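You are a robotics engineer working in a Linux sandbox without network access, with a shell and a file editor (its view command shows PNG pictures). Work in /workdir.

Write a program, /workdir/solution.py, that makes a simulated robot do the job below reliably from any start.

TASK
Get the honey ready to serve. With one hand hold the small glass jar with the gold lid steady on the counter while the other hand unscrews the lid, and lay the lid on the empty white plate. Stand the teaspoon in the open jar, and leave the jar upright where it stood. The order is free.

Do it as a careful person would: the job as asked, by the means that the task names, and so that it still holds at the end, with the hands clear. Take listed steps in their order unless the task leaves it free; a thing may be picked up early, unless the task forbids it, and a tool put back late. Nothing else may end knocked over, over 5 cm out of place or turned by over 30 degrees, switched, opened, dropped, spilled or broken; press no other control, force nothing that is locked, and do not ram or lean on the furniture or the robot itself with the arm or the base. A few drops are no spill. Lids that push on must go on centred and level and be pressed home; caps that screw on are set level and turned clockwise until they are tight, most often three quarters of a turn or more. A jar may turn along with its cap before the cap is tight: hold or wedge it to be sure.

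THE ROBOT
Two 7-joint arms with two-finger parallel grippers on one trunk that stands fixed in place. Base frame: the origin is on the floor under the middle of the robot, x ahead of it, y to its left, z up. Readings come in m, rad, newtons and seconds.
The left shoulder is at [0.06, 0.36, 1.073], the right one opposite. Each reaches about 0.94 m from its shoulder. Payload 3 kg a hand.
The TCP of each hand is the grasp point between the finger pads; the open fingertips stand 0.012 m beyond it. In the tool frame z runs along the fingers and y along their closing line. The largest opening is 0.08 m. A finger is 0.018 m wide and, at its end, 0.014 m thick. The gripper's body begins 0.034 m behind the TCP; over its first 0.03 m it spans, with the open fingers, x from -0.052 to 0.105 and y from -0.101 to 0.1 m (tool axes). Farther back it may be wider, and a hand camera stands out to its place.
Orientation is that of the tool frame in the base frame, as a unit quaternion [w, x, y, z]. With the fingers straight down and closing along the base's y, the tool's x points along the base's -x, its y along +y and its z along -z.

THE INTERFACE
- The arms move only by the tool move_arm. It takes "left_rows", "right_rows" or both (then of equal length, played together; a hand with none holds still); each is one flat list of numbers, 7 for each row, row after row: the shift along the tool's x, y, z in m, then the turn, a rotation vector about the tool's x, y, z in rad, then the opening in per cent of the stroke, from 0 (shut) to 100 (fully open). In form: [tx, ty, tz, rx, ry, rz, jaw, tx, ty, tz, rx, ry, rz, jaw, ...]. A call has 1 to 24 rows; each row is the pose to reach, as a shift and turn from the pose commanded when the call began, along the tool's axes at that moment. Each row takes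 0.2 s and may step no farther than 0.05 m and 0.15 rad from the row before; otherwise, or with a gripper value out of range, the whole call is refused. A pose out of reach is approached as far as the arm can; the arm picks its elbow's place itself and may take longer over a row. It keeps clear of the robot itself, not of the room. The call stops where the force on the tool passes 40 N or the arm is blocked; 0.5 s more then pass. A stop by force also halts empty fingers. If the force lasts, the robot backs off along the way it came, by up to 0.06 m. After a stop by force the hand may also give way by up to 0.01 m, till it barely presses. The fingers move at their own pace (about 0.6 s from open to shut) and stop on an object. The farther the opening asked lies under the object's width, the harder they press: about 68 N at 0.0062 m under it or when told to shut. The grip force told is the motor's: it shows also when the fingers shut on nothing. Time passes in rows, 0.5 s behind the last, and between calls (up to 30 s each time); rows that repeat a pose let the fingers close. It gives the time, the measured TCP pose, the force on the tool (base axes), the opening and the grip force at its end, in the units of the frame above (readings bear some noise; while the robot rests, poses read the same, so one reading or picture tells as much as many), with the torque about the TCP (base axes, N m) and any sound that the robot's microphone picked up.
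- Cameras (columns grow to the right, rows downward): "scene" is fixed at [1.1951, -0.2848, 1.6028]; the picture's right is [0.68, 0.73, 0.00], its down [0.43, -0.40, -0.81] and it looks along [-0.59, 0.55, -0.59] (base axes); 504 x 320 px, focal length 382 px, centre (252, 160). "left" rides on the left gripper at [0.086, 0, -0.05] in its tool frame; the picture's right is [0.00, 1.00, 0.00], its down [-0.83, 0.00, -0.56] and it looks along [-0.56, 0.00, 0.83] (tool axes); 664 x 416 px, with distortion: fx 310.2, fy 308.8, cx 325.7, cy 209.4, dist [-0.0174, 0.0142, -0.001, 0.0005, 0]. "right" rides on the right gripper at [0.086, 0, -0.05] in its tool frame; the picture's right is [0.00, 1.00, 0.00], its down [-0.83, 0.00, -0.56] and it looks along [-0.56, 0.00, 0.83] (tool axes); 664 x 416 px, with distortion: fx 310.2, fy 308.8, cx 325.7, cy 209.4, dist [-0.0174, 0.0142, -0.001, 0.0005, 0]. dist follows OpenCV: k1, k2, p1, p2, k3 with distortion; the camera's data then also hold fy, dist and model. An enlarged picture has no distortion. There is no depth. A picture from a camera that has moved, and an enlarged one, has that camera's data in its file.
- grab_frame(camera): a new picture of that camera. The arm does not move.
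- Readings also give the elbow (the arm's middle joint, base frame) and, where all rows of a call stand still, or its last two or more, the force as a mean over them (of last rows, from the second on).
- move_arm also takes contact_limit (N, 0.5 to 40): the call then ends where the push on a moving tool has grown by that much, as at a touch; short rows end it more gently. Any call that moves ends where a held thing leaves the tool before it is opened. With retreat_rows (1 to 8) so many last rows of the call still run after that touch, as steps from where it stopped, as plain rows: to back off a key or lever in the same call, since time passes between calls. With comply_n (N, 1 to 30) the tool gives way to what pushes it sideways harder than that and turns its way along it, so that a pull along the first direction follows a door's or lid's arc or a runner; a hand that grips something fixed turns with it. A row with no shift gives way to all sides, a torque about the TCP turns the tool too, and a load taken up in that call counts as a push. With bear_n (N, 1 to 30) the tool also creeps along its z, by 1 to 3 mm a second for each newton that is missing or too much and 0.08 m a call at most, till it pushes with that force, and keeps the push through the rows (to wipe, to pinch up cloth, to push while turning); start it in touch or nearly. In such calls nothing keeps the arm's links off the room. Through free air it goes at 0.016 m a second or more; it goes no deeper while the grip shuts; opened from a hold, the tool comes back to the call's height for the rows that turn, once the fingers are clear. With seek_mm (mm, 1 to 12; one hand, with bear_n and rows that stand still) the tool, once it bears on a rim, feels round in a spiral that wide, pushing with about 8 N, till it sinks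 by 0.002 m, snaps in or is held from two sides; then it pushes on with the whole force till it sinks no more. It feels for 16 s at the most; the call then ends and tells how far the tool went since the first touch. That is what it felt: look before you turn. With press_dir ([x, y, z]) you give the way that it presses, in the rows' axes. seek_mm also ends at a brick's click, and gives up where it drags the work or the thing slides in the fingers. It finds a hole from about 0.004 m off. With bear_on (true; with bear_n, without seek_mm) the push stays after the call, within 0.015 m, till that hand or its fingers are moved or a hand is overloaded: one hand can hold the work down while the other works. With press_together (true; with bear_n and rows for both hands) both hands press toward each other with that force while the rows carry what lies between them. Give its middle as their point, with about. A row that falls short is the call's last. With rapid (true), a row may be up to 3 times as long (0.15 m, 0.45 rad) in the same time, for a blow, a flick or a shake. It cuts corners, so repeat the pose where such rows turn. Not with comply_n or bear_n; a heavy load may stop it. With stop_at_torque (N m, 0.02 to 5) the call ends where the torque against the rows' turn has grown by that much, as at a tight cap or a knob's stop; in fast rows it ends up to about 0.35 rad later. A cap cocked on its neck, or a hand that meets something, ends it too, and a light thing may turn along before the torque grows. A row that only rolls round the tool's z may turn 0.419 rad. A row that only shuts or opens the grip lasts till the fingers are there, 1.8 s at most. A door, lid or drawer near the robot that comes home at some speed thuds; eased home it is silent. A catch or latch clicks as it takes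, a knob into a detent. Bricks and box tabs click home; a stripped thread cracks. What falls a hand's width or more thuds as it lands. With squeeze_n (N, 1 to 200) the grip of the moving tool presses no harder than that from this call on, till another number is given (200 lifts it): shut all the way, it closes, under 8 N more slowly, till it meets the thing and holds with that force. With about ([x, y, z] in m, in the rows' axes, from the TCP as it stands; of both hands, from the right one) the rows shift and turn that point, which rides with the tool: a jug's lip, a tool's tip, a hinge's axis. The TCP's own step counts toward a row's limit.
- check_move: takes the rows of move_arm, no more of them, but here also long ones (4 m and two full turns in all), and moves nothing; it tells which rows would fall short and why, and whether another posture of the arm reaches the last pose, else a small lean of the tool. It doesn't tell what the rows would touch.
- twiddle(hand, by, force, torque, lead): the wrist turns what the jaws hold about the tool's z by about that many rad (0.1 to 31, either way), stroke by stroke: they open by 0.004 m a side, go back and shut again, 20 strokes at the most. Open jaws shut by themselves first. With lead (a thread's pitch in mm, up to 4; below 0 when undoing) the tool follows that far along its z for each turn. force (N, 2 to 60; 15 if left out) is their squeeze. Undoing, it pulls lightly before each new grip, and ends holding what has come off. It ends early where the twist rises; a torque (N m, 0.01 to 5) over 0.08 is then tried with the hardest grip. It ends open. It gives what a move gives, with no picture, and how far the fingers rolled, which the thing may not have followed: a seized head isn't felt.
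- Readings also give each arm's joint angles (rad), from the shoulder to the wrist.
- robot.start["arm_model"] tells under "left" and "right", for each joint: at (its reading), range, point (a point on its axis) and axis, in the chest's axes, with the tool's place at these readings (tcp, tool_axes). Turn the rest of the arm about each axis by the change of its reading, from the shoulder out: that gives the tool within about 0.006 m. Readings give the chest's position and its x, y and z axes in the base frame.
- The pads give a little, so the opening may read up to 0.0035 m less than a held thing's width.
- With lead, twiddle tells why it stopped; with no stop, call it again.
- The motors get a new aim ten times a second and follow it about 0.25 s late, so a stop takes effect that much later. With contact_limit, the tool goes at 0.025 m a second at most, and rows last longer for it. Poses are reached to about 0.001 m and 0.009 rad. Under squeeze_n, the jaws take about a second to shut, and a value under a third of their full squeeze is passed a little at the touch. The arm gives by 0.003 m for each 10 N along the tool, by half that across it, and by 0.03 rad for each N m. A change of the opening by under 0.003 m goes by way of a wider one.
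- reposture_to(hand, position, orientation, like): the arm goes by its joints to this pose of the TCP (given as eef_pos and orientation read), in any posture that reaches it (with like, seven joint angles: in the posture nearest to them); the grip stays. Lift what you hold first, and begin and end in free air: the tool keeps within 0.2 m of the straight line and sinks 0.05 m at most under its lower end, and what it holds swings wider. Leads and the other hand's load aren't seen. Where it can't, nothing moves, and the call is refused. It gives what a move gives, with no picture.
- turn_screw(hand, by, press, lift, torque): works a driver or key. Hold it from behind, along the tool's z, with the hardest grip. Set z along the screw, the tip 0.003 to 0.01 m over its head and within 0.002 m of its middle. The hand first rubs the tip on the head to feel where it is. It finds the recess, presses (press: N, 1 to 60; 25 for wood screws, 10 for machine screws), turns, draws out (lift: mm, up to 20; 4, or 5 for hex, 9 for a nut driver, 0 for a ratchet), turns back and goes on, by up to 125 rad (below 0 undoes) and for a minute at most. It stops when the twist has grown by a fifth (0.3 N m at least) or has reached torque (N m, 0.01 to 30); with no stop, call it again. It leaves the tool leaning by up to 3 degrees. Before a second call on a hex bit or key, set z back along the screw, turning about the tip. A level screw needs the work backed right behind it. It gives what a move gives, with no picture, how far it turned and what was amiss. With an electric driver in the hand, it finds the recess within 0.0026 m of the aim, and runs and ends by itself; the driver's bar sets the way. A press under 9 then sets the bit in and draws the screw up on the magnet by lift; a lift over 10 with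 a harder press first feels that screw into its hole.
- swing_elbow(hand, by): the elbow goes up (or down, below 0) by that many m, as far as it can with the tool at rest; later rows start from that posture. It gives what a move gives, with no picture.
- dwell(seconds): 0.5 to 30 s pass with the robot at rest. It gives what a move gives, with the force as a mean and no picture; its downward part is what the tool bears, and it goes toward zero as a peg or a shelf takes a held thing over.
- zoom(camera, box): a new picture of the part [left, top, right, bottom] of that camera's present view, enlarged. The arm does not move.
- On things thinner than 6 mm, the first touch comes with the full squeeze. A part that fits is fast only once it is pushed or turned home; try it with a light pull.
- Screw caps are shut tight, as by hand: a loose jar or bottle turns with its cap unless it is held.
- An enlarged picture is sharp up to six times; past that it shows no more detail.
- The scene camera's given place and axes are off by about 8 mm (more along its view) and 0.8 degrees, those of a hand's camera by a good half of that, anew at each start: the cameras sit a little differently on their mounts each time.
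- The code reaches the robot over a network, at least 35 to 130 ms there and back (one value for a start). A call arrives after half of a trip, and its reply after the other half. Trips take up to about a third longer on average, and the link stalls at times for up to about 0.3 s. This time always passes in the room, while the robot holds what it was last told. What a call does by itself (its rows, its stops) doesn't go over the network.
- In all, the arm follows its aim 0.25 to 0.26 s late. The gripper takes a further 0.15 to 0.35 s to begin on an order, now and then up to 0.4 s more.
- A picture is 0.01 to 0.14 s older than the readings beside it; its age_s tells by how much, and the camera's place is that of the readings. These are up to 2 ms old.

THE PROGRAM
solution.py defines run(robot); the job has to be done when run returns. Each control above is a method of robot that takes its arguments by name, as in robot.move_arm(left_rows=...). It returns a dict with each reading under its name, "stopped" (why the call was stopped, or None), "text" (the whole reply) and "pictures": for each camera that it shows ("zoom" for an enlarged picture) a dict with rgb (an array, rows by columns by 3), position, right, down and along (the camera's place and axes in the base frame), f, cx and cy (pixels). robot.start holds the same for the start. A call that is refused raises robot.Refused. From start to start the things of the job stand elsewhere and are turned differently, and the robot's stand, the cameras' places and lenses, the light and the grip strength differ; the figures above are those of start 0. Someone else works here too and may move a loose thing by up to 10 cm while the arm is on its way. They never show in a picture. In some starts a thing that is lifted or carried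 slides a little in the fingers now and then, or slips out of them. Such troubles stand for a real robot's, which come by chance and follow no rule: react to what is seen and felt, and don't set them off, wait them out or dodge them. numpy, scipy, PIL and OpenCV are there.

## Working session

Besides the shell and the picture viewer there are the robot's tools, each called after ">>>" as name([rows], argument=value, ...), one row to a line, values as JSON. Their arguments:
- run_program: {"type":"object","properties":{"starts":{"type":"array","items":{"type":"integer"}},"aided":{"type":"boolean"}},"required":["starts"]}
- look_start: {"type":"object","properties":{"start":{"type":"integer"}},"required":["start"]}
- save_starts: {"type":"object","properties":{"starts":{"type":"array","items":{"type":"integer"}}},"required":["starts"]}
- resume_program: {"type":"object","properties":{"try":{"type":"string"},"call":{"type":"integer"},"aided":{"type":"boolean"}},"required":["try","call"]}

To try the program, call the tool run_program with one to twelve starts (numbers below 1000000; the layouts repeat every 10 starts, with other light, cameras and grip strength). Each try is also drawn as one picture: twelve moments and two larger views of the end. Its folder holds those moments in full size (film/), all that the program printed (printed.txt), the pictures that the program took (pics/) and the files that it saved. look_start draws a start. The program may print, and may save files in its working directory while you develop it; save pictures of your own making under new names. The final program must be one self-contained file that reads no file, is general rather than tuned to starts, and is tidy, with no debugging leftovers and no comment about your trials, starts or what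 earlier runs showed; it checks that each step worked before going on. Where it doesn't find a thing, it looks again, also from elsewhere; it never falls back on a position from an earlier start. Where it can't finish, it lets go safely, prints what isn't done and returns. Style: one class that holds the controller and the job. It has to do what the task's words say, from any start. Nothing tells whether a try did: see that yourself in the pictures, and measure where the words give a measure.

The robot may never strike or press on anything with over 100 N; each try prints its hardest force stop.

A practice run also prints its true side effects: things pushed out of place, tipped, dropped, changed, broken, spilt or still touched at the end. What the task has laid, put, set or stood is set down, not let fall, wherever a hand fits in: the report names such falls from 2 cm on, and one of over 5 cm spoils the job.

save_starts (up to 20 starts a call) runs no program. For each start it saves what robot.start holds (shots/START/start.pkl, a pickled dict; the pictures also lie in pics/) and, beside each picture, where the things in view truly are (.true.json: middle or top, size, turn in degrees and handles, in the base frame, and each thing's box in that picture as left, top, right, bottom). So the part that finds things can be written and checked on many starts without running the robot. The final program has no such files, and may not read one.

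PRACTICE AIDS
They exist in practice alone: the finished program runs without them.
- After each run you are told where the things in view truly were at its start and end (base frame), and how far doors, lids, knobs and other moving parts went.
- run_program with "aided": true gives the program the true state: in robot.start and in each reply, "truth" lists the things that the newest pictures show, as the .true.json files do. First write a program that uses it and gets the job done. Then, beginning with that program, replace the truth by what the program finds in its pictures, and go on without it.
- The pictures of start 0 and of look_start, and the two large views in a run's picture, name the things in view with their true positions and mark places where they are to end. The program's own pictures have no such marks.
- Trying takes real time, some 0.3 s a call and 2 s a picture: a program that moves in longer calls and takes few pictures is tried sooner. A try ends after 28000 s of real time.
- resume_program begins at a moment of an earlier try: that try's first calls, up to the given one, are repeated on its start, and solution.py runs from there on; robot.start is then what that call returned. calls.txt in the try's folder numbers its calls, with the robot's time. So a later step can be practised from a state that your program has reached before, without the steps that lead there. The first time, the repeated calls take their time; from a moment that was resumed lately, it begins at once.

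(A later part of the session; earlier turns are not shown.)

>>> run_program(starts=[209,132,400,401,402,403,404,405,406,407,408,409], aided=true)

```text
start 209: the program ran to its end; ended at 390 s after 203 calls; force stops 0; side effects: none; picture: runs/069_start209/film.png
truly, at the start (base frame, m): honey jar middle [0.925, 0.08, 0.973], turned 115.0 degrees; side plate middle [0.871, 0.436, 0.935], turned 157.0 degrees; teaspoon middle [0.723, 0.094, 0.932], turned -73.0 degrees; honey jar top [0.925, 0.08, 0.929], turned 115.0 degrees
truly, at the end (base frame, m): honey jar middle [0.925, 0.082, 0.973], turned 115.0 degrees; side plate middle [0.871, 0.436, 0.935], turned 157.0 degrees; teaspoon middle [0.926, 0.079, 0.991], turned 108.0 degrees; honey jar top [0.925, 0.082, 0.929], turned 115.0 degrees
truly, parts that move: middle unit top drawer slides from 0 (shut) to 480 (open) mm: 0 at the start, 0 to 0 on the way, 0 at the end
The honey is ready to serve.
calls 203 cpu 25 TRUE lid-plate 0.001 h 0.013 tilt 0 | spoon-jar 0.003 h 0.066 | jar tilt 0

start 132: the program ran to its end; ended at 268 s after 137 calls; force stops 0; side effects: none; picture: runs/069_start132/film.png
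truly, at the start (base frame, m): honey jar middle [0.844, 0.137, 0.973], turned -74.0 degrees; side plate middle [1.112, 0.196, 0.935], turned 111.0 degrees; teaspoon middle [0.677, -0.071, 0.932], turned -54.0 degrees; honey jar top [0.844, 0.137, 0.929], turned -74.0 degrees; lid middle [0.844, 0.137, 1.017], turned -74.0 degrees
truly, at the end (base frame, m): honey jar middle [0.843, 0.14, 0.973], turned -74.0 degrees; side plate middle [1.093, 0.189, 0.935], turned 92.0 degrees; teaspoon middle [1.002, 0.12, 0.94], turned 41.0 degrees; honey jar top [0.843, 0.14, 0.929], turned -74.0 degrees
Setback: the spoon has slipped out of the left hand
Setback: there is no way to carry the jar where it is wanted
Setback: there is no way to carry the jar where it is wanted
Setback: there is no way to carry the jar where it is wanted
Setback: there is no way to carry the jar where it is wanted
Not done: unscrewing the lid; laying the lid on the plate; standing the spoon in the jar; a last look at it all.
calls 137 cpu 43 TRUE lid-plate 0.255 h 0.092 tilt 0 | spoon-jar 0.160 h 0.015 | jar tilt 0

start 400: the program ran to its end; ended at 257 s after 148 calls; force stops 0; side effects: none; picture: runs/069_start400/film.png
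truly, at the start (base frame, m): honey jar middle [0.588, 0.189, 0.973], turned 48.0 degrees; side plate middle [0.951, 0.407, 0.935], turned -27.0 degrees; teaspoon middle [0.651, 0.026, 0.932], turned 31.0 degrees; honey jar top [0.588, 0.189, 0.929], turned 48.0 degrees; lid middle [0.588, 0.189, 1.017], turned 48.0 degrees
truly, at the end (base frame, m): honey jar middle [0.59, 0.189, 0.973], turned 48.0 degrees; side plate middle [0.951, 0.407, 0.935], turned -27.0 degrees; honey jar top [0.59, 0.189, 0.929], turned 48.0 degrees
truly, parts that move: middle unit top drawer slides from 0 (shut) to 480 (open) mm: 0 at the start, 0 to 0 on the way, 0 at the end
The honey is ready to serve.
calls 148 cpu 23 TRUE lid-plate 0.001 h 0.013 tilt 0 | spoon-jar 0.014 h 0.071 | jar tilt 0

start 401: the program ran to its end; ended at 393 s after 227 calls; force stops 1, the hardest at 40 N; side effects: none; picture: runs/069_start401/film.png
truly, at the start (base frame, m): honey jar middle [0.809, 0.253, 0.973], turned 37.0 degrees; side plate middle [0.624, 0.606, 0.935], turned 5.0 degrees; teaspoon middle [0.568, -0.114, 0.932], turned -130.0 degrees; honey jar top [0.809, 0.253, 0.929], turned 37.0 degrees; lid middle [0.809, 0.253, 1.017], turned 37.0 degrees
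truly, at the end (base frame, m): honey jar middle [0.81, 0.251, 0.973], turned 45.0 degrees; side plate middle [0.624, 0.606, 0.935], turned 5.0 degrees; lid middle [0.624, 0.604, 0.938], turned 131.0 degrees
Setback: the left hand has met something: stopped in row 3 (right hand): the force on the tool passed its limit at 40 N (the readings are from after the stop); the commanded pose is now the measured one
The honey is ready to serve.
calls 227 cpu 27 TRUE lid-plate 0.002 h 0.013 tilt 0 | spoon-jar 0.004 h 0.066 | jar tilt 0

start 402: the program ran to its end; ended at 833 s after 513 calls; force stops 0; side effects: none; picture: runs/069_start402/film.png
truly, at the start (base frame, m): honey jar middle [0.844, 0.137, 0.973], turned -74.0 degrees; side plate middle [1.112, 0.196, 0.935], turned 111.0 degrees; teaspoon middle [0.677, -0.071, 0.932], turned -54.0 degrees; honey jar top [0.844, 0.137, 0.929], turned -74.0 degrees; lid middle [0.844, 0.137, 1.017], turned -74.0 degrees
truly, at the end (base frame, m): honey jar middle [0.846, 0.141, 0.973], turned -74.0 degrees; side plate middle [1.089, 0.199, 0.935], turned 84.0 degrees; teaspoon middle [0.847, 0.137, 0.991], turned 98.0 degrees; honey jar top [0.846, 0.141, 0.929], turned -74.0 degrees
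Setback: the left hand has met something: stopped in row 12 (left hand): the force on the tool changed by as much as was asked; the commanded pose now lies on the row's line, as far along as the tool got
The honey is ready to serve.
calls 513 cpu 43 TRUE lid-plate 0.002 h 0.013 tilt 0 | spoon-jar 0.004 h 0.066 | jar tilt 0

start 403: the program ran to its end; ended at 305 s after 170 calls; force stops 0; side effects: none; picture: runs/069_start403/film.png
truly, at the start (base frame, m): honey jar middle [0.602, 0.001, 0.973], turned 156.0 degrees; side plate middle [0.8, 0.338, 0.935], turned 130.0 degrees; teaspoon middle [0.671, -0.314, 0.932], turned -96.0 degrees; honey jar top [0.602, 0.001, 0.929], turned 156.0 degrees; lid middle [0.602, 0.001, 1.017], turned 156.0 degrees; middle unit top drawer middle [0.745, 0.257, 0.77], slid to 0.0 (shut 0.0, open 0.48)
truly, at the end (base frame, m): honey jar middle [0.603, 0.001, 0.973], turned 156.0 degrees; side plate middle [0.8, 0.338, 0.935], turned 130.0 degrees; teaspoon middle [0.605, 0.014, 0.996], turned -89.0 degrees; honey jar top [0.603, 0.001, 0.929], turned 156.0 degrees
truly, parts that move: middle unit top drawer slides from 0 (shut) to 480 (open) mm: 0 at the start, 0 to 0 on the way, 0 at the end
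Setback: the fingers have not found the spoon's handle
Setback: the fingers have not found the spoon's handle
The honey is ready to serve.
calls 170 cpu 28 TRUE lid-plate 0.001 h 0.013 tilt 0 | spoon-jar 0.013 h 0.071 | jar tilt 0

start 404: the program ran to its end; ended at 264 s after 151 calls; force stops 0; side effects: none; picture: runs/069_start404/film.png
truly, at the start (base frame, m): honey jar middle [0.575, -0.026, 0.973], turned 122.0 degrees; side plate middle [0.888, 0.338, 0.935], turned -109.0 degrees; teaspoon middle [0.869, -0.034, 0.932], turned 19.0 degrees; lid middle [0.575, -0.026, 1.017], turned 122.0 degrees
truly, at the end (base frame, m): honey jar middle [0.576, -0.026, 0.973], turned 122.0 degrees; side plate middle [0.888, 0.338, 0.935], turned -109.0 degrees; teaspoon middle [0.582, -0.014, 0.996], turned -108.0 degrees; honey jar top [0.576, -0.026, 0.929], turned 122.0 degrees
truly, parts that move: middle unit top drawer slides from 0 (shut) to 480 (open) mm: 0 at the start, 0 to 0 on the way, 0 at the end
The honey is ready to serve.
calls 151 cpu 24 TRUE lid-plate 0.003 h 0.013 tilt 0 | spoon-jar 0.013 h 0.071 | jar tilt 0

start 405: the program ran to its end; ended at 254 s after 144 calls; force stops 0; side effects: none; picture: runs/069_start405/film.png
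truly, at the start (base frame, m): honey jar middle [0.611, 0.183, 0.973], turned 85.0 degrees; side plate middle [0.754, 0.49, 0.935], turned -42.0 degrees; teaspoon middle [0.589, -0.058, 0.932], turned -158.0 degrees; honey jar top [0.611, 0.183, 0.929], turned 85.0 degrees; lid middle [0.611, 0.183, 1.017], turned 85.0 degrees
truly, at the end (base frame, m): honey jar middle [0.611, 0.184, 0.973], turned 85.0 degrees; side plate middle [0.754, 0.49, 0.935], turned -42.0 degrees; teaspoon middle [0.611, 0.171, 0.996], turned 91.0 degrees
truly, parts that move: middle unit top drawer slides from 0 (shut) to 480 (open) mm: 0 at the start, 0 to 0 on the way, 0 at the end
The honey is ready to serve.
calls 144 cpu 23 TRUE lid-plate 0.003 h 0.013 tilt 0 | spoon-jar 0.013 h 0.071 | jar tilt 0

start 406: the program ran to its end; ended at 267 s after 156 calls; force stops 0; side effects: none; picture: runs/069_start406/film.png
truly, at the start (base frame, m): honey jar middle [0.57, -0.165, 0.973], turned -2.0 degrees; side plate middle [0.635, 0.213, 0.935], turned -86.0 degrees; teaspoon middle [0.76, -0.077, 0.932], turned 127.0 degrees; honey jar top [0.57, -0.165, 0.929], turned -2.0 degrees; lid middle [0.57, -0.165, 1.017], turned -2.0 degrees
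truly, at the end (base frame, m): honey jar middle [0.569, -0.165, 0.973], turned -2.0 degrees; side plate middle [0.635, 0.213, 0.935], turned -86.0 degrees; teaspoon middle [0.569, -0.152, 0.996], turned -86.0 degrees; honey jar top [0.569, -0.165, 0.929], turned -2.0 degrees; lid middle [0.636, 0.211, 0.938], turned 57.0 degrees
The honey is ready to serve.
calls 156 cpu 23 TRUE lid-plate 0.002 h 0.013 tilt 0 | spoon-jar 0.013 h 0.071 | jar tilt 0

start 407: the program ran to its end; ended at 371 s after 206 calls; force stops 1, the hardest at 40 N; side effects: none; picture: runs/069_start407/film.png
truly, at the start (base frame, m): honey jar middle [0.615, 0.0, 0.973], turned 155.0 degrees; side plate middle [0.786, 0.384, 0.935], turned -151.0 degrees; teaspoon middle [0.801, -0.024, 0.932], turned -19.0 degrees; honey jar top [0.615, 0.0, 0.929], turned 155.0 degrees; lid middle [0.615, 0.0, 1.017], turned 155.0 degrees
truly, at the end (base frame, m): honey jar middle [0.611, 0.0, 0.973], turned 155.0 degrees; side plate middle [0.786, 0.384, 0.935], turned -151.0 degrees; teaspoon middle [0.609, -0.003, 0.991], turned 77.0 degrees; honey jar top [0.611, 0.0, 0.929], turned 155.0 degrees
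truly, parts that move: middle unit top drawer slides from 0 (shut) to 480 (open) mm: 0 at the start, 0 to 0 on the way, 0 at the end
Setback: the spoon has slipped out of the right hand
Setback: the spoon has slipped out of the right hand
The honey is ready to serve.
calls 206 cpu 33 TRUE lid-plate 0.001 h 0.013 tilt 0 | spoon-jar 0.004 h 0.066 | jar tilt 0

start 408: the program ran to its end; ended at 244 s after 143 calls; force stops 0; side effects: none; picture: runs/069_start408/film.png
truly, at the start (base frame, m): honey jar middle [0.732, 0.244, 0.973], turned -15.0 degrees; side plate middle [0.479, 0.44, 0.935], turned 63.0 degrees; teaspoon middle [0.472, -0.275, 0.932], turned 116.0 degrees; honey jar top [0.732, 0.244, 0.929], turned -15.0 degrees; lid middle [0.732, 0.244, 1.017], turned -15.0 degrees
truly, at the end (base frame, m): honey jar middle [0.731, 0.245, 0.973], turned -15.0 degrees; side plate middle [0.479, 0.44, 0.935], turned 63.0 degrees; teaspoon middle [0.739, 0.257, 0.997], turned -115.0 degrees; honey jar top [0.731, 0.245, 0.929], turned -15.0 degrees; lid middle [0.479, 0.44, 0.938], turned -118.0 degrees
The honey is ready to serve.
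calls 143 cpu 24 TRUE lid-plate 0.000 h 0.013 tilt 0 | spoon-jar 0.014 h 0.072 | jar tilt 0

start 409: the program ran to its end; ended at 406 s after 217 calls; force stops 0; side effects: none; picture: runs/069_start409/film.png
truly, at the start (base frame, m): honey jar middle [0.925, 0.08, 0.973], turned 115.0 degrees; side plate middle [0.871, 0.436, 0.935], turned 157.0 degrees; teaspoon middle [0.723, 0.094, 0.932], turned -73.0 degrees; honey jar top [0.925, 0.08, 0.929], turned 115.0 degrees
truly, at the end (base frame, m): honey jar middle [0.926, 0.079, 0.973], turned 115.0 degrees; side plate middle [0.871, 0.436, 0.935], turned 157.0 degrees; teaspoon middle [0.928, 0.066, 0.996], turned 91.0 degrees; honey jar top [0.926, 0.079, 0.929], turned 115.0 degrees
truly, parts that move: middle unit top drawer slides from 0 (shut) to 480 (open) mm: 0 at the start, 0 to 0 on the way, 0 at the end
The honey is ready to serve.
calls 217 cpu 25 TRUE lid-plate 0.004 h 0.013 tilt 0 | spoon-jar 0.013 h 0.071 | jar tilt 0
```

```bash
cd /workdir && echo 401; grep -n "passed its limit\|SETBACK" -B8 -A3 runs/069_start401/log.txt | cut -c1-260 | head -50; echo; echo 407;  grep -n "passed its\|SETBACK" -B7 -A3 runs/069_start407/log.txt | cut -c1-260 | head -120
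```

```text
401
67-[73 123s] reposture_to left {} p [0.5658 0.2813 1.2018] F [-0.3, 0.3, -0.3] T [0.0, 0.04, 0.02] w 0.0799 clr [0.241 0.23 ] 
68-[74 124s] reposture_to left {} p [0.6613 0.123  1.1047] F [0.2, -0.8, 0.1] T [-0.03, -0.03, -0.04] w 0.0799 clr [0.162 0.075] 
69-[76 126s]     find_lid 1 -> [0.6597 0.079 ] score [0.93 0.76] err mm [-0.3  0. ]
70-[77 128s] move_arm left {} p [0.6605 0.0784 1.0428] F [0.6, 0.0, 0.0] T [0.04, 0.01, -0.05] w 0.0799 clr [0.091 0.012] 
71-[78 129s] move_arm left {'contact_limit': 4} p [0.6585 0.0795 1.0239] F [-0.8, -0.6, -0.6] T [0.01, 0.01, 0.0] w 0.0799 clr [ 0.083 -0.   ] 
72-[78 129s] == unscrew ['left', np.float64(235.0), np.float64(305.0)] 
73-[79 131s] move_arm left {} p [0.6597 0.0798 1.0226] F [-0.2, 1.0, -0.4] T [0.0, -0.03, 0.01] w 0.0799 clr [0.078 0.001] 
74-[80 133s] move_arm left {'squeeze_n': 60} p [0.6599 0.0796 1.023 ] F [1.0, -0.3, 2.1] T [0.04, 0.05, -0.02] w 0.0584 clr [ 0.079 -0.011] 
75:[81 134s] move_arm left {} p [0.6593 0.081  1.0229] F [-1.9, 1.3, 0.2] T [0.02, 0.02, 0.77] w 0.0584 clr [ 0.08  -0.011] ['stops so far: 1, the hardest at 40 N', 'stopped in row 3 (right hand): the force on the tool passed its limit ']
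76-[81 134s]    TRUTH honey jar [0.659 0.081 0.973] 44.0 0
77-[81 134s]    TRUTH lid [0.659 0.081 1.018] 47.0 0
78:[81 134s] SETBACK unscrew the left hand has met something: stopped in row 3 (right hand): the force on the tool passed its limit at 40 N (the readings are from after the stop); the commanded pose is now the measured one
79:[81 134s] SETBACK open_jar the left hand has met something: stopped in row 3 (right hand): the force on the tool passed its limit at 40 N (the readings are from after the stop); the commanded pose is now the measured one
80-[81 134s] == recover [] 
81-[82 137s] move_arm left {'squeeze_n': 200} p [0.6597 0.0805 1.0229] F [-0.1, -0.7, 0.2] T [0.02, 0.02, -0.01] w 0.0766 clr [ 0.079 -0.001] ['stops so far: 1, the hardest at 40 N']
82-[83 139s] move_arm left {} p [0.6801 0.1184 1.0833] F [-0.1, 0.5, -0.1] T [-0.02, 0.02, 0.0] w 0.0766 clr [0.146 0.055] ['stops so far: 1, the hardest at 40 N']

407
103-[105 191s] move_arm right {'squeeze_n': 60} p [ 0.7579 -0.0075  0.9387] F [-0.7, 0.1, 0.1] T [-0.03, 0.01, 0.0] w 0.0072 clr [ 0.046 -0.011] 
104-[105 191s] == lift_spoon ['right'] 
105-[106 193s] move_arm right {} p [ 0.7582 -0.008   0.998 ] F [0.1, -0.1, -0.8] T [0.0, -0.01, -0.04] w 0.0077 clr [0.099 0.05 ] 
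106-[106 193s]    TRUTH teaspoon [ 0.802 -0.023  0.982] -18.0 19
107-[106 193s] == stand_spoon [] 
108-[107 196s] reposture_to right {} p [ 0.7187 -0.0847  1.1085] F [0.2, -0.5, -0.9] T [-0.02, 0.01, -0.01] w 0.0 clr [0.204 0.116] ['heard: thud', 'stopped (right hand): the held thing left the tool; the commanded pose']
109-[107 196s]    TRUTH teaspoon [ 0.658 -0.105  0.936] -104.0 33
110:[107 196s] SETBACK stand_spoon the spoon has slipped out of the right hand
111-[107 196s] == recover [] 
112-[108 198s] move_arm right {'squeeze_n': 200} p [ 0.7185 -0.0846  1.1086] F [0.4, 1.0, 0.5] T [0.01, -0.02, 0.01] w 0.0181 clr [0.204 0.114] 
113-[108 198s]    TRUTH teaspoon [ 0.659 -0.105  0.932] -107.0 18
--
151-[137 259s] == stand_spoon [] 
152-[138 261s] reposture_to right {} p [ 0.6385 -0.1985  1.0782] F [-0.2, -0.6, -0.9] T [0.0, 0.0, -0.01] w 0.0076 clr [0.228 0.072] 
153-[138 261s]    TRUTH teaspoon [ 0.633 -0.232  1.046] -97.0 38
154-[139 263s] reposture_to right {} p [ 0.6292 -0.1898  1.105 ] F [-0.2, -0.5, -0.8] T [0.04, -0.04, -0.04] w 0.0075 clr [0.229 0.073] 
155-[139 263s]    TRUTH teaspoon [ 0.627 -0.207  1.062] -94.0 61
156-[140 264s] reposture_to right {} p [ 0.6302 -0.0899  1.0892] F [0.1, 0.8, -0.6] T [0.0, 0.0, 0.02] w 0.001 clr [0.16  0.043] 
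157-[140 264s]    TRUTH teaspoon [ 0.631 -0.082  1.041] -50.0 97
158:[140 264s] SETBACK stand_spoon the spoon has slipped out of the right hand
159-[140 264s] == recover [] 
160-[141 266s] move_arm right {'squeeze_n': 200} p [ 0.6302 -0.0903  1.0892] F [0.5, -0.4, 0.0] T [-0.03, 0.01, 0.03] w 0.0193 clr [0.16  0.073] 
161-[141 266s]    TRUTH teaspoon [ 0.68  -0.006  0.932] -118.0 5
--
208-[177 327s]     held_tip expected (44.5, 0.1143) found (42.4, 0.1145) true centre (32.1, 0.0355) y -0.0004 score 0.86
209-[178 328s] move_arm left {} p [ 0.616  -0.0008  1.1539] F [0.1, -0.1, 0.1] T [0.01, 0.0, -0.02] w 0.0065 clr [0.187 0.015] 
210-[178 328s]    TRUTH teaspoon [ 0.616 -0.006  1.119] 89.0 84
211-[179 332s] move_arm left {'contact_limit': 2.5} p [ 0.6171 -0.002   1.0684] F [-0.2, 0.6, -0.3] T [0.03, -0.04, 0.04] w 0.0065 clr [ 0.119 -0.016] 
212-[179 332s]    TRUTH teaspoon [ 0.617 -0.007  1.033] 89.0 84
213-[180 338s] move_arm left {'contact_limit': 2.5} p [ 0.6162 -0.0022  1.0337] F [0.1, 0.8, 0.3] T [-0.02, -0.05, 0.0] w 0.0065 clr [ 0.087 -0.016] ['stopped in row 24 (left hand): the force on the tool changed by as muc']
214-[180 338s]    TRUTH teaspoon [ 0.616 -0.008  0.998] 89.0 84
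215:[181 339s] move_arm left {'squeeze_n': 200} p [ 0.617  -0.0021  1.0356] F [-0.9, 1.0, 3.1] T [0.03, -0.02, 0.0] w 0.0244 clr [0.089 0.002] ['stops so far: 1, the hardest at 40 N', 'stopped in row 1 (left hand): the force on the tool passed its limit a']
216-[181 339s]    TRUTH honey jar [0.611 0.    0.973] 155.0 1
217-[181 339s]    TRUTH teaspoon [ 0.61  -0.004  0.992] 78.0 64
218-[182 341s] move_arm left {} p [0.6154 0.0471 1.0881] F [0.9, 0.3, -0.3] T [-0.01, 0.0, -0.01] w 0.0247 clr [0.159 0.055] ['stops so far: 1, the hardest at 40 N']
```

```bash
cd /workdir && echo 403; grep -n "== fetch_spoon" -A70 runs/069_start403/log.txt | cut -c1-240 | head -90; echo; echo 132; tail -75 runs/069_start132/log.txt | cut -c1-240
```

```text
403
89:[92 166s] == fetch_spoon [] 
90-[92 166s] == pick_spoon ['right', (25, True, 0)] 
91-[93 168s] reposture_to left {} p [0.6071 0.3886 1.2406] F [-0.1, -0.4, 0.1] T [-0.01, 0.03, -0.03] w 0.0799 clr [0.241 0.247] 
92-[94 170s] reposture_to left {} p [0.4201 0.4202 1.2642] F [-0.2, -0.2, 0.4] T [0.02, -0.01, 0.0] w 0.0799 clr [0.234 0.265] 
93-[95 173s] reposture_to right {} p [ 0.6425 -0.1727  1.1034] F [0.3, -0.4, 0.5] T [-0.02, -0.03, 0.01] w 0.08 clr [0.23  0.123] 
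94-[96 177s] reposture_to right {} p [ 0.6692 -0.3224  1.0803] F [-0.9, 0.5, 0.3] T [-0.01, -0.01, -0.02] w 0.08 clr [0.225 0.136] 
95-[98 178s]     find_spoon 1 -> [  0.672  -0.31  263.   ] score 3.71 err mm [1. 4.]
96-[99 181s] move_arm right {} p [ 0.6768 -0.2645  0.9976] F [0.1, -0.3, -0.6] T [0.03, 0.02, 0.01] w 0.0303 clr [0.139 0.049] 
97-[100 184s] move_arm right {'contact_limit': 4} p [ 0.6773 -0.2671  0.947 ] F [0.0, -1.5, 0.1] T [0.05, 0.01, -0.01] w 0.0303 clr [0.1   0.003] 
98-[101 188s] move_arm right {'contact_limit': 2.5} p [ 0.6779 -0.266   0.9398] F [0.7, -0.3, 0.1] T [0.01, -0.02, 0.0] w 0.0303 clr [ 0.092 -0.001] ['stopped in row 14 (right hand): the force on the tool changed by as mu']
99-[102 191s] move_arm right {'squeeze_n': 6} p [ 0.678  -0.2664  0.9415] F [0.2, 0.3, 0.2] T [0.0, 0.01, 0.01] w 0.0038 clr [ 0.093 -0.007] ['stopped in row 4 (right hand): the held thing left the tool; the comma']
100-[102 191s]    TRUTH teaspoon [ 0.675 -0.314  0.936] -87.0 80
101-[102 191s] SETBACK pick_spoon the fingers have not found the spoon's handle
102-[102 191s] SETBACK fetch_spoon the fingers have not found the spoon's handle
103-[102 191s] == recover [] 
104-[103 193s] move_arm right {'squeeze_n': 200} p [ 0.678  -0.2663  0.9416] F [0.3, 0.6, -0.6] T [-0.03, -0.01, 0.03] w 0.0217 clr [0.103 0.007] 
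105-[103 193s]    TRUTH teaspoon [ 0.687 -0.314  0.932] -83.0 18
106-[104 195s] move_arm right {} p [ 0.6818 -0.2342  1.0095] F [-0.4, -0.5, -0.5] T [-0.02, 0.02, 0.0] w 0.0217 clr [0.136 0.076] 
107-[105 197s] move_arm right {} p [ 0.6819 -0.2351  1.0834] F [0.6, -0.2, -0.1] T [0.01, -0.03, -0.03] w 0.0217 clr [0.198 0.148] 
108-[106 199s] move_arm right {'squeeze_n': 200} p [ 0.682  -0.235   1.0833] F [0.4, 0.0, 1.1] T [-0.03, 0.02, 0.02] w 0.08 clr [0.198 0.148] 
109-[106 199s] == locate [] ['spoon']
110-[107 200s] reposture_to right {} p [ 0.672  -0.2675  1.1538] F [-0.2, -0.5, 1.0] T [0.01, -0.04, -0.02] w 0.08 clr [0.219 0.22 ] 
111-[109 201s]     find_spoon 1 -> [  0.688  -0.312 278.   ] score 2.65 err mm [1. 2.]
112:[109 201s] == fetch_spoon [] 
113-[109 201s] == pick_spoon ['right', (25, True, 0)] 
114-[110 204s] reposture_to right {} p [ 0.6831 -0.2743  1.0756] F [0.8, 0.1, -0.4] T [0.01, 0.01, 0.04] w 0.08 clr [0.183 0.131] 
115-[112 205s]     find_spoon 1 -> [  0.688  -0.312 278.   ] score 3.54 err mm [1. 2.]
116-[113 208s] move_arm right {} p [ 0.6807 -0.2682  0.9976] F [0.8, 0.1, -0.1] T [0.0, 0.0, 0.02] w 0.0302 clr [0.144 0.05 ] 
117-[114 211s] move_arm right {'contact_limit': 4} p [ 0.6833 -0.2668  0.9459] F [-0.1, 0.7, -1.7] T [0.0, 0.06, 0.0] w 0.0302 clr [0.099 0.001] 
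118-[115 215s] move_arm right {'contact_limit': 2.5} p [ 0.683  -0.2676  0.9398] F [0.9, 0.2, 1.2] T [-0.01, -0.02, 0.0] w 0.0302 clr [ 0.093 -0.002] ['stopped in row 14 (right hand): the force on the tool changed by as mu']
119-[116 218s] move_arm right {'squeeze_n': 6} p [ 0.6837 -0.2667  0.9462] F [0.0, 0.6, -1.2] T [0.03, -0.01, -0.03] w 0.0034 clr [ 0.099 -0.002] ['stopped in row 3 (right hand): the held thing left the tool; the comma']
120-[116 218s]    TRUTH teaspoon [ 0.694 -0.312  0.935] -71.0 71
121-[116 218s] SETBACK pick_spoon the fingers have not found the spoon's handle
122-[116 218s] SETBACK fetch_spoon the fingers have not found the spoon's handle
123-[116 218s] == recover [] 
124-[117 220s] move_arm right {'squeeze_n': 200} p [ 0.6838 -0.2667  0.9464] F [0.2, -0.4, 0.0] T [-0.02, -0.01, 0.01] w 0.0213 clr [0.108 0.012] 
125-[117 220s]    TRUTH teaspoon [ 0.701 -0.31   0.932] -70.0 18
126-[118 222s] move_arm right {} p [ 0.6795 -0.2351  1.0145] F [-0.9, -0.3, 1.3] T [-0.04, 0.0, -0.01] w 0.0213 clr [0.141 0.079] 
127-[119 224s] move_arm right {} p [ 0.6792 -0.2363  1.083 ] F [-0.3, 0.2, -0.6] T [0.02, 0.01, 0.0] w 0.0213 clr [0.196 0.148] 
128-[120 226s] move_arm right {'squeeze_n': 200} p [ 0.6793 -0.2362  1.083 ] F [-0.2, -0.9, -0.2] T [0.03, 0.02, 0.0] w 0.0797 clr [0.196 0.148] 
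129-[120 226s] == locate [] ['spoon']
130-[121 227s] reposture_to right {} p [ 0.6878 -0.2686  1.154 ] F [0.5, -0.3, -0.3] T [0.01, 0.01, 0.01] w 0.0797 clr [0.215 0.219] 
131-[123 228s]     find_spoon 1 -> [  0.7   -0.31 293.  ] score 2.54 err mm [-1.  0.]
132:[123 228s] == fetch_spoon [] 
133-[123 228s] == pick_spoon ['right', (25, True, 0)] 
134-[124 232s] reposture_to right {} p [ 0.6856 -0.2752  1.075 ] F [-0.5, -0.7, -0.2] T [0.0, 0.0, -0.01] w 0.0797 clr [0.19 0.13] 
135-[126 233s]     find_spoon 1 -> [  0.702  -0.31  293.   ] score 3.1 err mm [1. 0.]
136-[127 235s] move_arm right {} p [ 0.6842 -0.2698  0.9978] F [1.0, 0.2, -0.6] T [0.01, 0.05, 0.03] w 0.03 clr [0.149 0.05 ] 
137-[128 239s] move_arm right {'contact_limit': 4} p [ 0.6839 -0.2687  0.9458] F [0.5, -0.3, -0.1] T [0.01, -0.01, 0.0] w 0.03 clr [0.098 0.001] 
138-[129 242s] move_arm right {'contact_limit': 2.5} p [ 0.6849 -0.2689  0.9398] F [-0.9, -0.5, -0.4] T [0.01, -0.01, 0.01] w 0.03 clr [ 0.092 -0.002] ['stopped in row 12 (right hand): the force on the tool changed by as mu']
139-[130 245s] move_arm right {'squeeze_n': 6} p [ 0.6849 -0.2689  0.9401] F [-0.5, -0.1, 0.0] T [-0.02, 0.02, 0.04] w 0.007 clr [ 0.093 -0.008] 
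140-[130 245s]    TRUTH teaspoon [ 0.702 -0.31   0.932] -66.0 15
141-[131 247s] move_arm right {'squeeze_n': 60} p [ 0.6849 -0.2689  0.9401] F [0.5, 0.3, -0.6] T [-0.02, -0.02, -0.02] w 0.007 clr [ 0.093 -0.008] 
142-[132 248s] move_arm right {'squeeze_n': 60} p [ 0.6849 -0.2689  0.9401] F [0.0, -0.2, -0.3] T [0.05, -0.01, 0.03] w 0.0068 clr [ 0.093 -0.008] 
143-[132 248s] == lift_spoon ['right'] 
144-[133 250s] move_arm right {} p [ 0.6849 -0.2681  1.0004] F [0.2, -0.3, 0.6] T [0.03, 0.0, 0.03] w 0.0068 clr [0.153 0.052] 
145-[133 250s]    TRUTH teaspoon [ 0.702 -0.309  0.992] -66.0 15
146-[133 250s] == stand_spoon [] 
147-[134 252s] reposture_to right {} p [ 0.662  -0.1753  1.0659] F [-0.5, 0.0, -1.0] T [0.01, -0.01, 0.01] w 0.0068 clr [0.202 0.07 ] 
148-[134 252s]    TRUTH teaspoon [ 0.679 -0.207  1.037] -62.0 36
149-[135 254s] reposture_to right {} p [ 0.6402 -0.1052  1.1015] F [0.7, -0.8, 0.4] T [0.0, -0.01, -0.04] w 0.0068 clr [0.207 0.072] 
150-[135 254s]    TRUTH teaspoon [ 0.652 -0.119  1.06 ] -56.0 65
151-[136 255s] reposture_to right {} p [ 0.6302 -0.0886  1.0875] F [0.4, -0.1, -0.7] T [-0.02, 0.02, 0.01] w 0.0068 clr [0.182 0.045] 
152-[136 255s]    TRUTH teaspoon [ 0.63  -0.086  1.042] -80.0 83
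153-[136 255s] == post_watcher ['left', np.int64(90)] 
154-[137 257s] reposture_to left {} p [0.4806 0.4138 1.2708] F [-0.1, 0.1, 0.1] T [0.02, -0.01, 0.03] w 0.0799 clr [0.233 0.28 ] 
155-[138 259s] reposture_to left {} p [0.5136 0.2409 1.273 ] F [-0.5, -0.8, 0.1] T [-0.03, 0.02, 0.01] w 0.0799 clr [0.23  0.263] 
156-[139 261s] reposture_to left {} p [0.4162 0.069  1.141 ] F [0.3, 0.5, -0.1] T [-0.01, 0.01, 0.04] w 0.0799 clr [0.17  0.165] 
157-[139 261s] == aim_spoon ['right', np.int64(90)] 
158-[141 262s]     find_mouth 1 -> [0.6056 0.0013] score [0.36 0.08] err mm [2.6 0.3]
159-[142 264s] move_arm right {} p [ 0.6296 -0.0894  1.1567] F [0.6, -0.1, -0.5] T [0.0, 0.0, -0.01] w 0.0068 clr [0.232 0.055] 
160-[142 264s]    TRUTH teaspoon [ 0.629 -0.087  1.111] -80.0 84
161-[143 266s] move_arm right {} p [0.6079 0.0012 1.157 ] F [0.0, 0.7, 0.4] T [-0.03, -0.01, 0.0] w 0.0068 clr [0.183 0.018] 
162-[143 266s]    TRUTH teaspoon [0.608 0.003 1.111] -80.0 84
163-[145 267s]     held_tip expected (59.7, 0.1149) found (60.0, 0.1149) true centre (55.5, 0.046) y -0.0002 score 0.97
164-[146 268s] move_arm right {} p [0.605  0.0014 1.1525] F [0.5, 0.3, -1.0] T [0.03, 0.03, 0.02] w 0.0068 clr [0.179 0.013] 
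165-[146 268s]    TRUTH teaspoon [0.605 0.004 1.107] -80.0 84
166-[147 272s] move_arm right {'contact_limit': 2.5} p [0.6057 0.0018 1.0683] F [-0.6, 0.1, 0.1] T [-0.01, 0.06, 0.01] w 0.0068 clr [ 0.105 -0.016] 
167-[147 272s]    TRUTH teaspoon [0.605 0.004 1.023] -80.0 84
168-[148 277s] move_arm right {'contact_limit': 2.5} p [0.6039 0.0015 1.0437] F [0.9, 0.5, 0.4] T [0.0, -0.03, 0.02] w 0.0068 clr [ 0.085 -0.016] ['stopped in row 18 (right hand): the force on the tool changed by as mu']
169-[148 277s]    TRUTH teaspoon [0.604 0.004 0.998] -80.0 84
170-[149 278s] move_arm right {'squeeze_n': 200} p [0.6039 0.0015 1.0437] F [0.9, 0.1, 0.0] T [0.01, 0.02, -0.02] w 0.0246 clr [0.085 0.009] 
171-[149 278s]    TRUTH teaspoon [0.605 0.014 0.996] -89.0 74
172-[150 280s] move_arm right {} p [ 0.6037 -0.0615  1.084 ] F [0.6, 0.5, 0.6] T [-0.02, 0.01, -0.02] w 0.0246 clr [0.159 0.057] 
173-[151 282s] move_arm right {} p [ 0.6031 -0.0622  1.1037] F [-0.3, 1.2, -0.2] T [-0.02, 0.03, -0.02] w 0.0246 clr [0.172 0.075] 
174-[152 284s] move_arm right {'squeeze_n': 200} p [ 0.6032 -0.0621  1.1036] F [0.8, 1.3, -0.1] T [0.01, 0.02, -0.02] w 0.0797 clr [0.173 0.081] 
175-[152 284s] == locate [] ['spoon']
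176-[152 284s] == found_at_jar ['spoon'] 
177-[153 286s] reposture_to right {} p [ 0.5449 -0.2268  1.1853] F [-0.2, 0.2, -0.4] T [0.01, 0.02, -0.02] w 0.0797 clr [0.243 0.216] 
178-[154 288s] reposture_to right {} p [ 0.4196 -0.42    1.2636] F [-0.2, -0.3, -0.4] T [0.0, -0.02, -0.01] w 0.0797 clr [0.234 0.32 ] 

132
[104 182s]    TRUTH teaspoon [1.002 0.12  0.94 ] 41.0 7
[104 182s] SETBACK swing_plate the spoon has slipped out of the left hand
[104 182s] == recover [] 
[105 184s] move_arm left {'squeeze_n': 200} p [0.9514 0.1278 1.0004] F [0.3, -0.3, 0.0] T [0.02, 0.02, 0.0] w 0.0181 clr [0.055 0.011] 
[106 186s] move_arm left {} p [0.9014 0.1784 1.0266] F [-0.5, -0.3, 0.1] T [-0.02, 0.0, 0.01] w 0.0181 clr [0.082 0.037] 
[107 187s] move_arm left {} p [0.9019 0.1778 1.0825] F [1.0, 0.0, 0.7] T [0.0, -0.01, 0.01] w 0.0181 clr [0.132 0.093] 
[108 189s] move_arm left {'squeeze_n': 200} p [0.9019 0.1778 1.0824] F [0.6, 0.8, -1.1] T [0.01, 0.0, 0.01] w 0.0794 clr [0.131 0.092] 
[108 189s] == locate [] ['plate', 'spoon']
[111 190s]     find_plate 1 -> [1.092 0.188] score 0.85 err mm [-1. -1.]
[111 190s] == locate [] ['spoon']
[112 193s] reposture_to left {} p [0.8968 0.1826 1.1338] F [-0.7, 0.2, 0.3] T [0.0, 0.01, 0.07] w 0.0794 clr [0.158 0.194] 
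[114 194s]     find_spoon 1 -> [ 1.0055  0.1236 34.    ] score 3.44 err mm [3.5 3.6]
[114 194s] == fetch_spoon [] 
[114 194s] == draw_spoon [] 
[114 194s] == carry_jar [] 
[114 194s] SETBACK carry_jar there is no way to carry the jar where it is wanted
[114 194s] SETBACK draw_spoon there is no way to carry the jar where it is wanted
[114 194s] SETBACK fetch_spoon there is no way to carry the jar where it is wanted
[114 194s] == recover [] 
[114 194s] == fetch_spoon [] 
[114 194s] == draw_spoon [] 
[114 194s] == carry_jar [] 
[114 194s] SETBACK carry_jar there is no way to carry the jar where it is wanted
[114 194s] SETBACK draw_spoon there is no way to carry the jar where it is wanted
[114 194s] SETBACK fetch_spoon there is no way to carry the jar where it is wanted
[114 194s] == recover [] 
[114 194s] == fetch_spoon [] 
[114 194s] == draw_spoon [] 
[114 194s] == carry_jar [] 
[114 194s] SETBACK carry_jar there is no way to carry the jar where it is wanted
[114 194s] SETBACK draw_spoon there is no way to carry the jar where it is wanted
[114 194s] SETBACK fetch_spoon there is no way to carry the jar where it is wanted
[114 194s] == recover [] 
[114 194s] == fetch_spoon [] 
[114 194s] == draw_spoon [] 
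[114 194s] == carry_jar [] 
[114 194s] SETBACK carry_jar there is no way to carry the jar where it is wanted
[114 194s] SETBACK draw_spoon there is no way to carry the jar where it is wanted
[114 194s] SETBACK fetch_spoon there is no way to carry the jar where it is wanted
[114 194s] == recover [] 
[114 194s] == wind_up [] 
[114 194s] == recover [] 
[114 194s] == return_jar [] 
[114 194s] == carry_jar [] 
[114 194s] == take_jar ['left', np.int64(-90)] 
[115 212s] reposture_to left {} p [0.8394 0.0526 1.0881] F [0.2, -0.2, 0.4] T [0.0, 0.0, -0.02] w 0.0794 clr [0.164 0.122] 
[116 215s] reposture_to left {} p [ 0.7479 -0.0746  1.0666] F [0.4, -0.1, 0.6] T [0.02, 0.0, -0.01] w 0.0794 clr [0.171 0.101] 
[117 218s] reposture_to left {} p [ 0.6818 -0.1614  1.0844] F [0.5, 0.1, 0.2] T [0.0, -0.05, -0.01] w 0.0794 clr [0.136 0.073] 
[119 219s]     find_lid 1 -> [ 0.6824 -0.2406] score [0.9  0.66] err mm [ 0.4 -0.6]
[120 221s] move_arm left {} p [ 0.6823 -0.1632  0.9944] F [0.1, -0.3, -0.2] T [-0.01, -0.03, 0.04] w 0.0794 clr [0.044 0.025] 
[122 222s]     find_lid 1 -> [ 0.6824 -0.2422] score [0.89 0.62] err mm [ 0.4 -2.2]
[123 226s] move_arm left {'contact_limit': 5} p [ 0.6826 -0.2375  0.9834] F [0.0, -0.8, -1.1] T [-0.03, 0.01, -0.02] w 0.0794 clr [0.033 0.001] 
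[124 228s] move_arm left {'squeeze_n': 60} p [ 0.6823 -0.2377  0.9837] F [0.0, 0.0, -0.8] T [0.0, -0.02, 0.02] w 0.0674 clr [ 0.035 -0.012] 
[125 230s] move_arm left {} p [ 0.6817 -0.2382  1.0039] F [-0.8, 0.3, -2.1] T [-0.01, 0.03, 0.0] w 0.0674 clr [ 0.054 -0.012] 
[125 230s]    TRUTH honey jar [ 0.682 -0.241  0.993] -74.0 0
[125 230s]    TRUTH lid [ 0.682 -0.241  1.038] -74.0 0
[126 241s] move_arm left {'contact_limit': 4} p [0.7896 0.0166 1.0043] F [-0.3, -0.3, -2.9] T [0.03, -0.01, -0.02] w 0.0674 clr [0.056 0.036] 
[126 241s]    TRUTH honey jar [0.79  0.014 0.993] -74.0 1
[126 241s]    TRUTH lid [0.789 0.013 1.038] -74.0 1
[127 247s] move_arm left {'contact_limit': 4} p [0.8428 0.1418 1.0036] F [-0.5, 0.4, -1.6] T [-0.01, 0.02, -0.04] w 0.0673 clr [0.054 0.034] 
[127 247s]    TRUTH honey jar [0.843 0.139 0.993] -74.0 1
[127 247s]    TRUTH lid [0.843 0.139 1.038] -74.0 1
[128 251s] move_arm left {'contact_limit': 2.5} p [0.8422 0.142  0.9839] F [0.3, -0.6, -1.2] T [-0.05, 0.04, -0.03] w 0.0673 clr [0.035 0.015] ['stopped in row 16 (left hand): the force on the tool changed by as muc']
[128 251s]    TRUTH honey jar [0.842 0.139 0.973] -74.0 1
[128 251s]    TRUTH lid [0.842 0.139 1.018] -74.0 1
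[129 253s] move_arm left {'squeeze_n': 200} p [0.8423 0.142  0.984 ] F [0.4, -0.6, 0.0] T [-0.05, -0.02, 0.0] w 0.0801 clr [0.035 0.015] 
[129 253s]    TRUTH lid [0.843 0.14  1.017] -74.0 0
[130 255s] move_arm left {} p [0.8431 0.217  0.9941] F [0.8, -0.1, 0.0] T [0.02, 0.0, 0.02] w 0.0801 clr [0.045 0.026] 
[131 257s] move_arm left {} p [0.8413 0.2157 1.0833] F [0.4, -0.3, 0.4] T [-0.03, -0.03, 0.02] w 0.0801 clr [0.132 0.116] 
[131 257s] == locate [] ['jar']
[132 260s] reposture_to left {} p [0.8028 0.1528 1.0301] F [-0.5, 0.4, 0.3] T [-0.01, 0.01, -0.01] w 0.0801 clr [0.164 0.078] 
[133 263s] reposture_to left {} p [0.8047 0.1201 1.1547] F [-0.3, 0.6, -0.4] T [0.03, 0.01, -0.04] w 0.0801 clr [0.192 0.22 ] 
[135 264s]     find_lid 1 -> [0.843  0.1396] score [0.92 0.75] err mm [-0.  -0.4]
[136 266s] reposture_to left {} p [0.6492 0.3345 1.2523] F [-0.2, 0.9, -0.9] T [-0.02, -0.01, -0.04] w 0.0801 clr [0.238 0.306] 
[137 268s] reposture_to left {} p [0.4198 0.4201 1.264 ] F [-0.1, 0.2, 0.3] T [0.01, 0.02, 0.02] w 0.0801 clr [0.233 0.329] 
```

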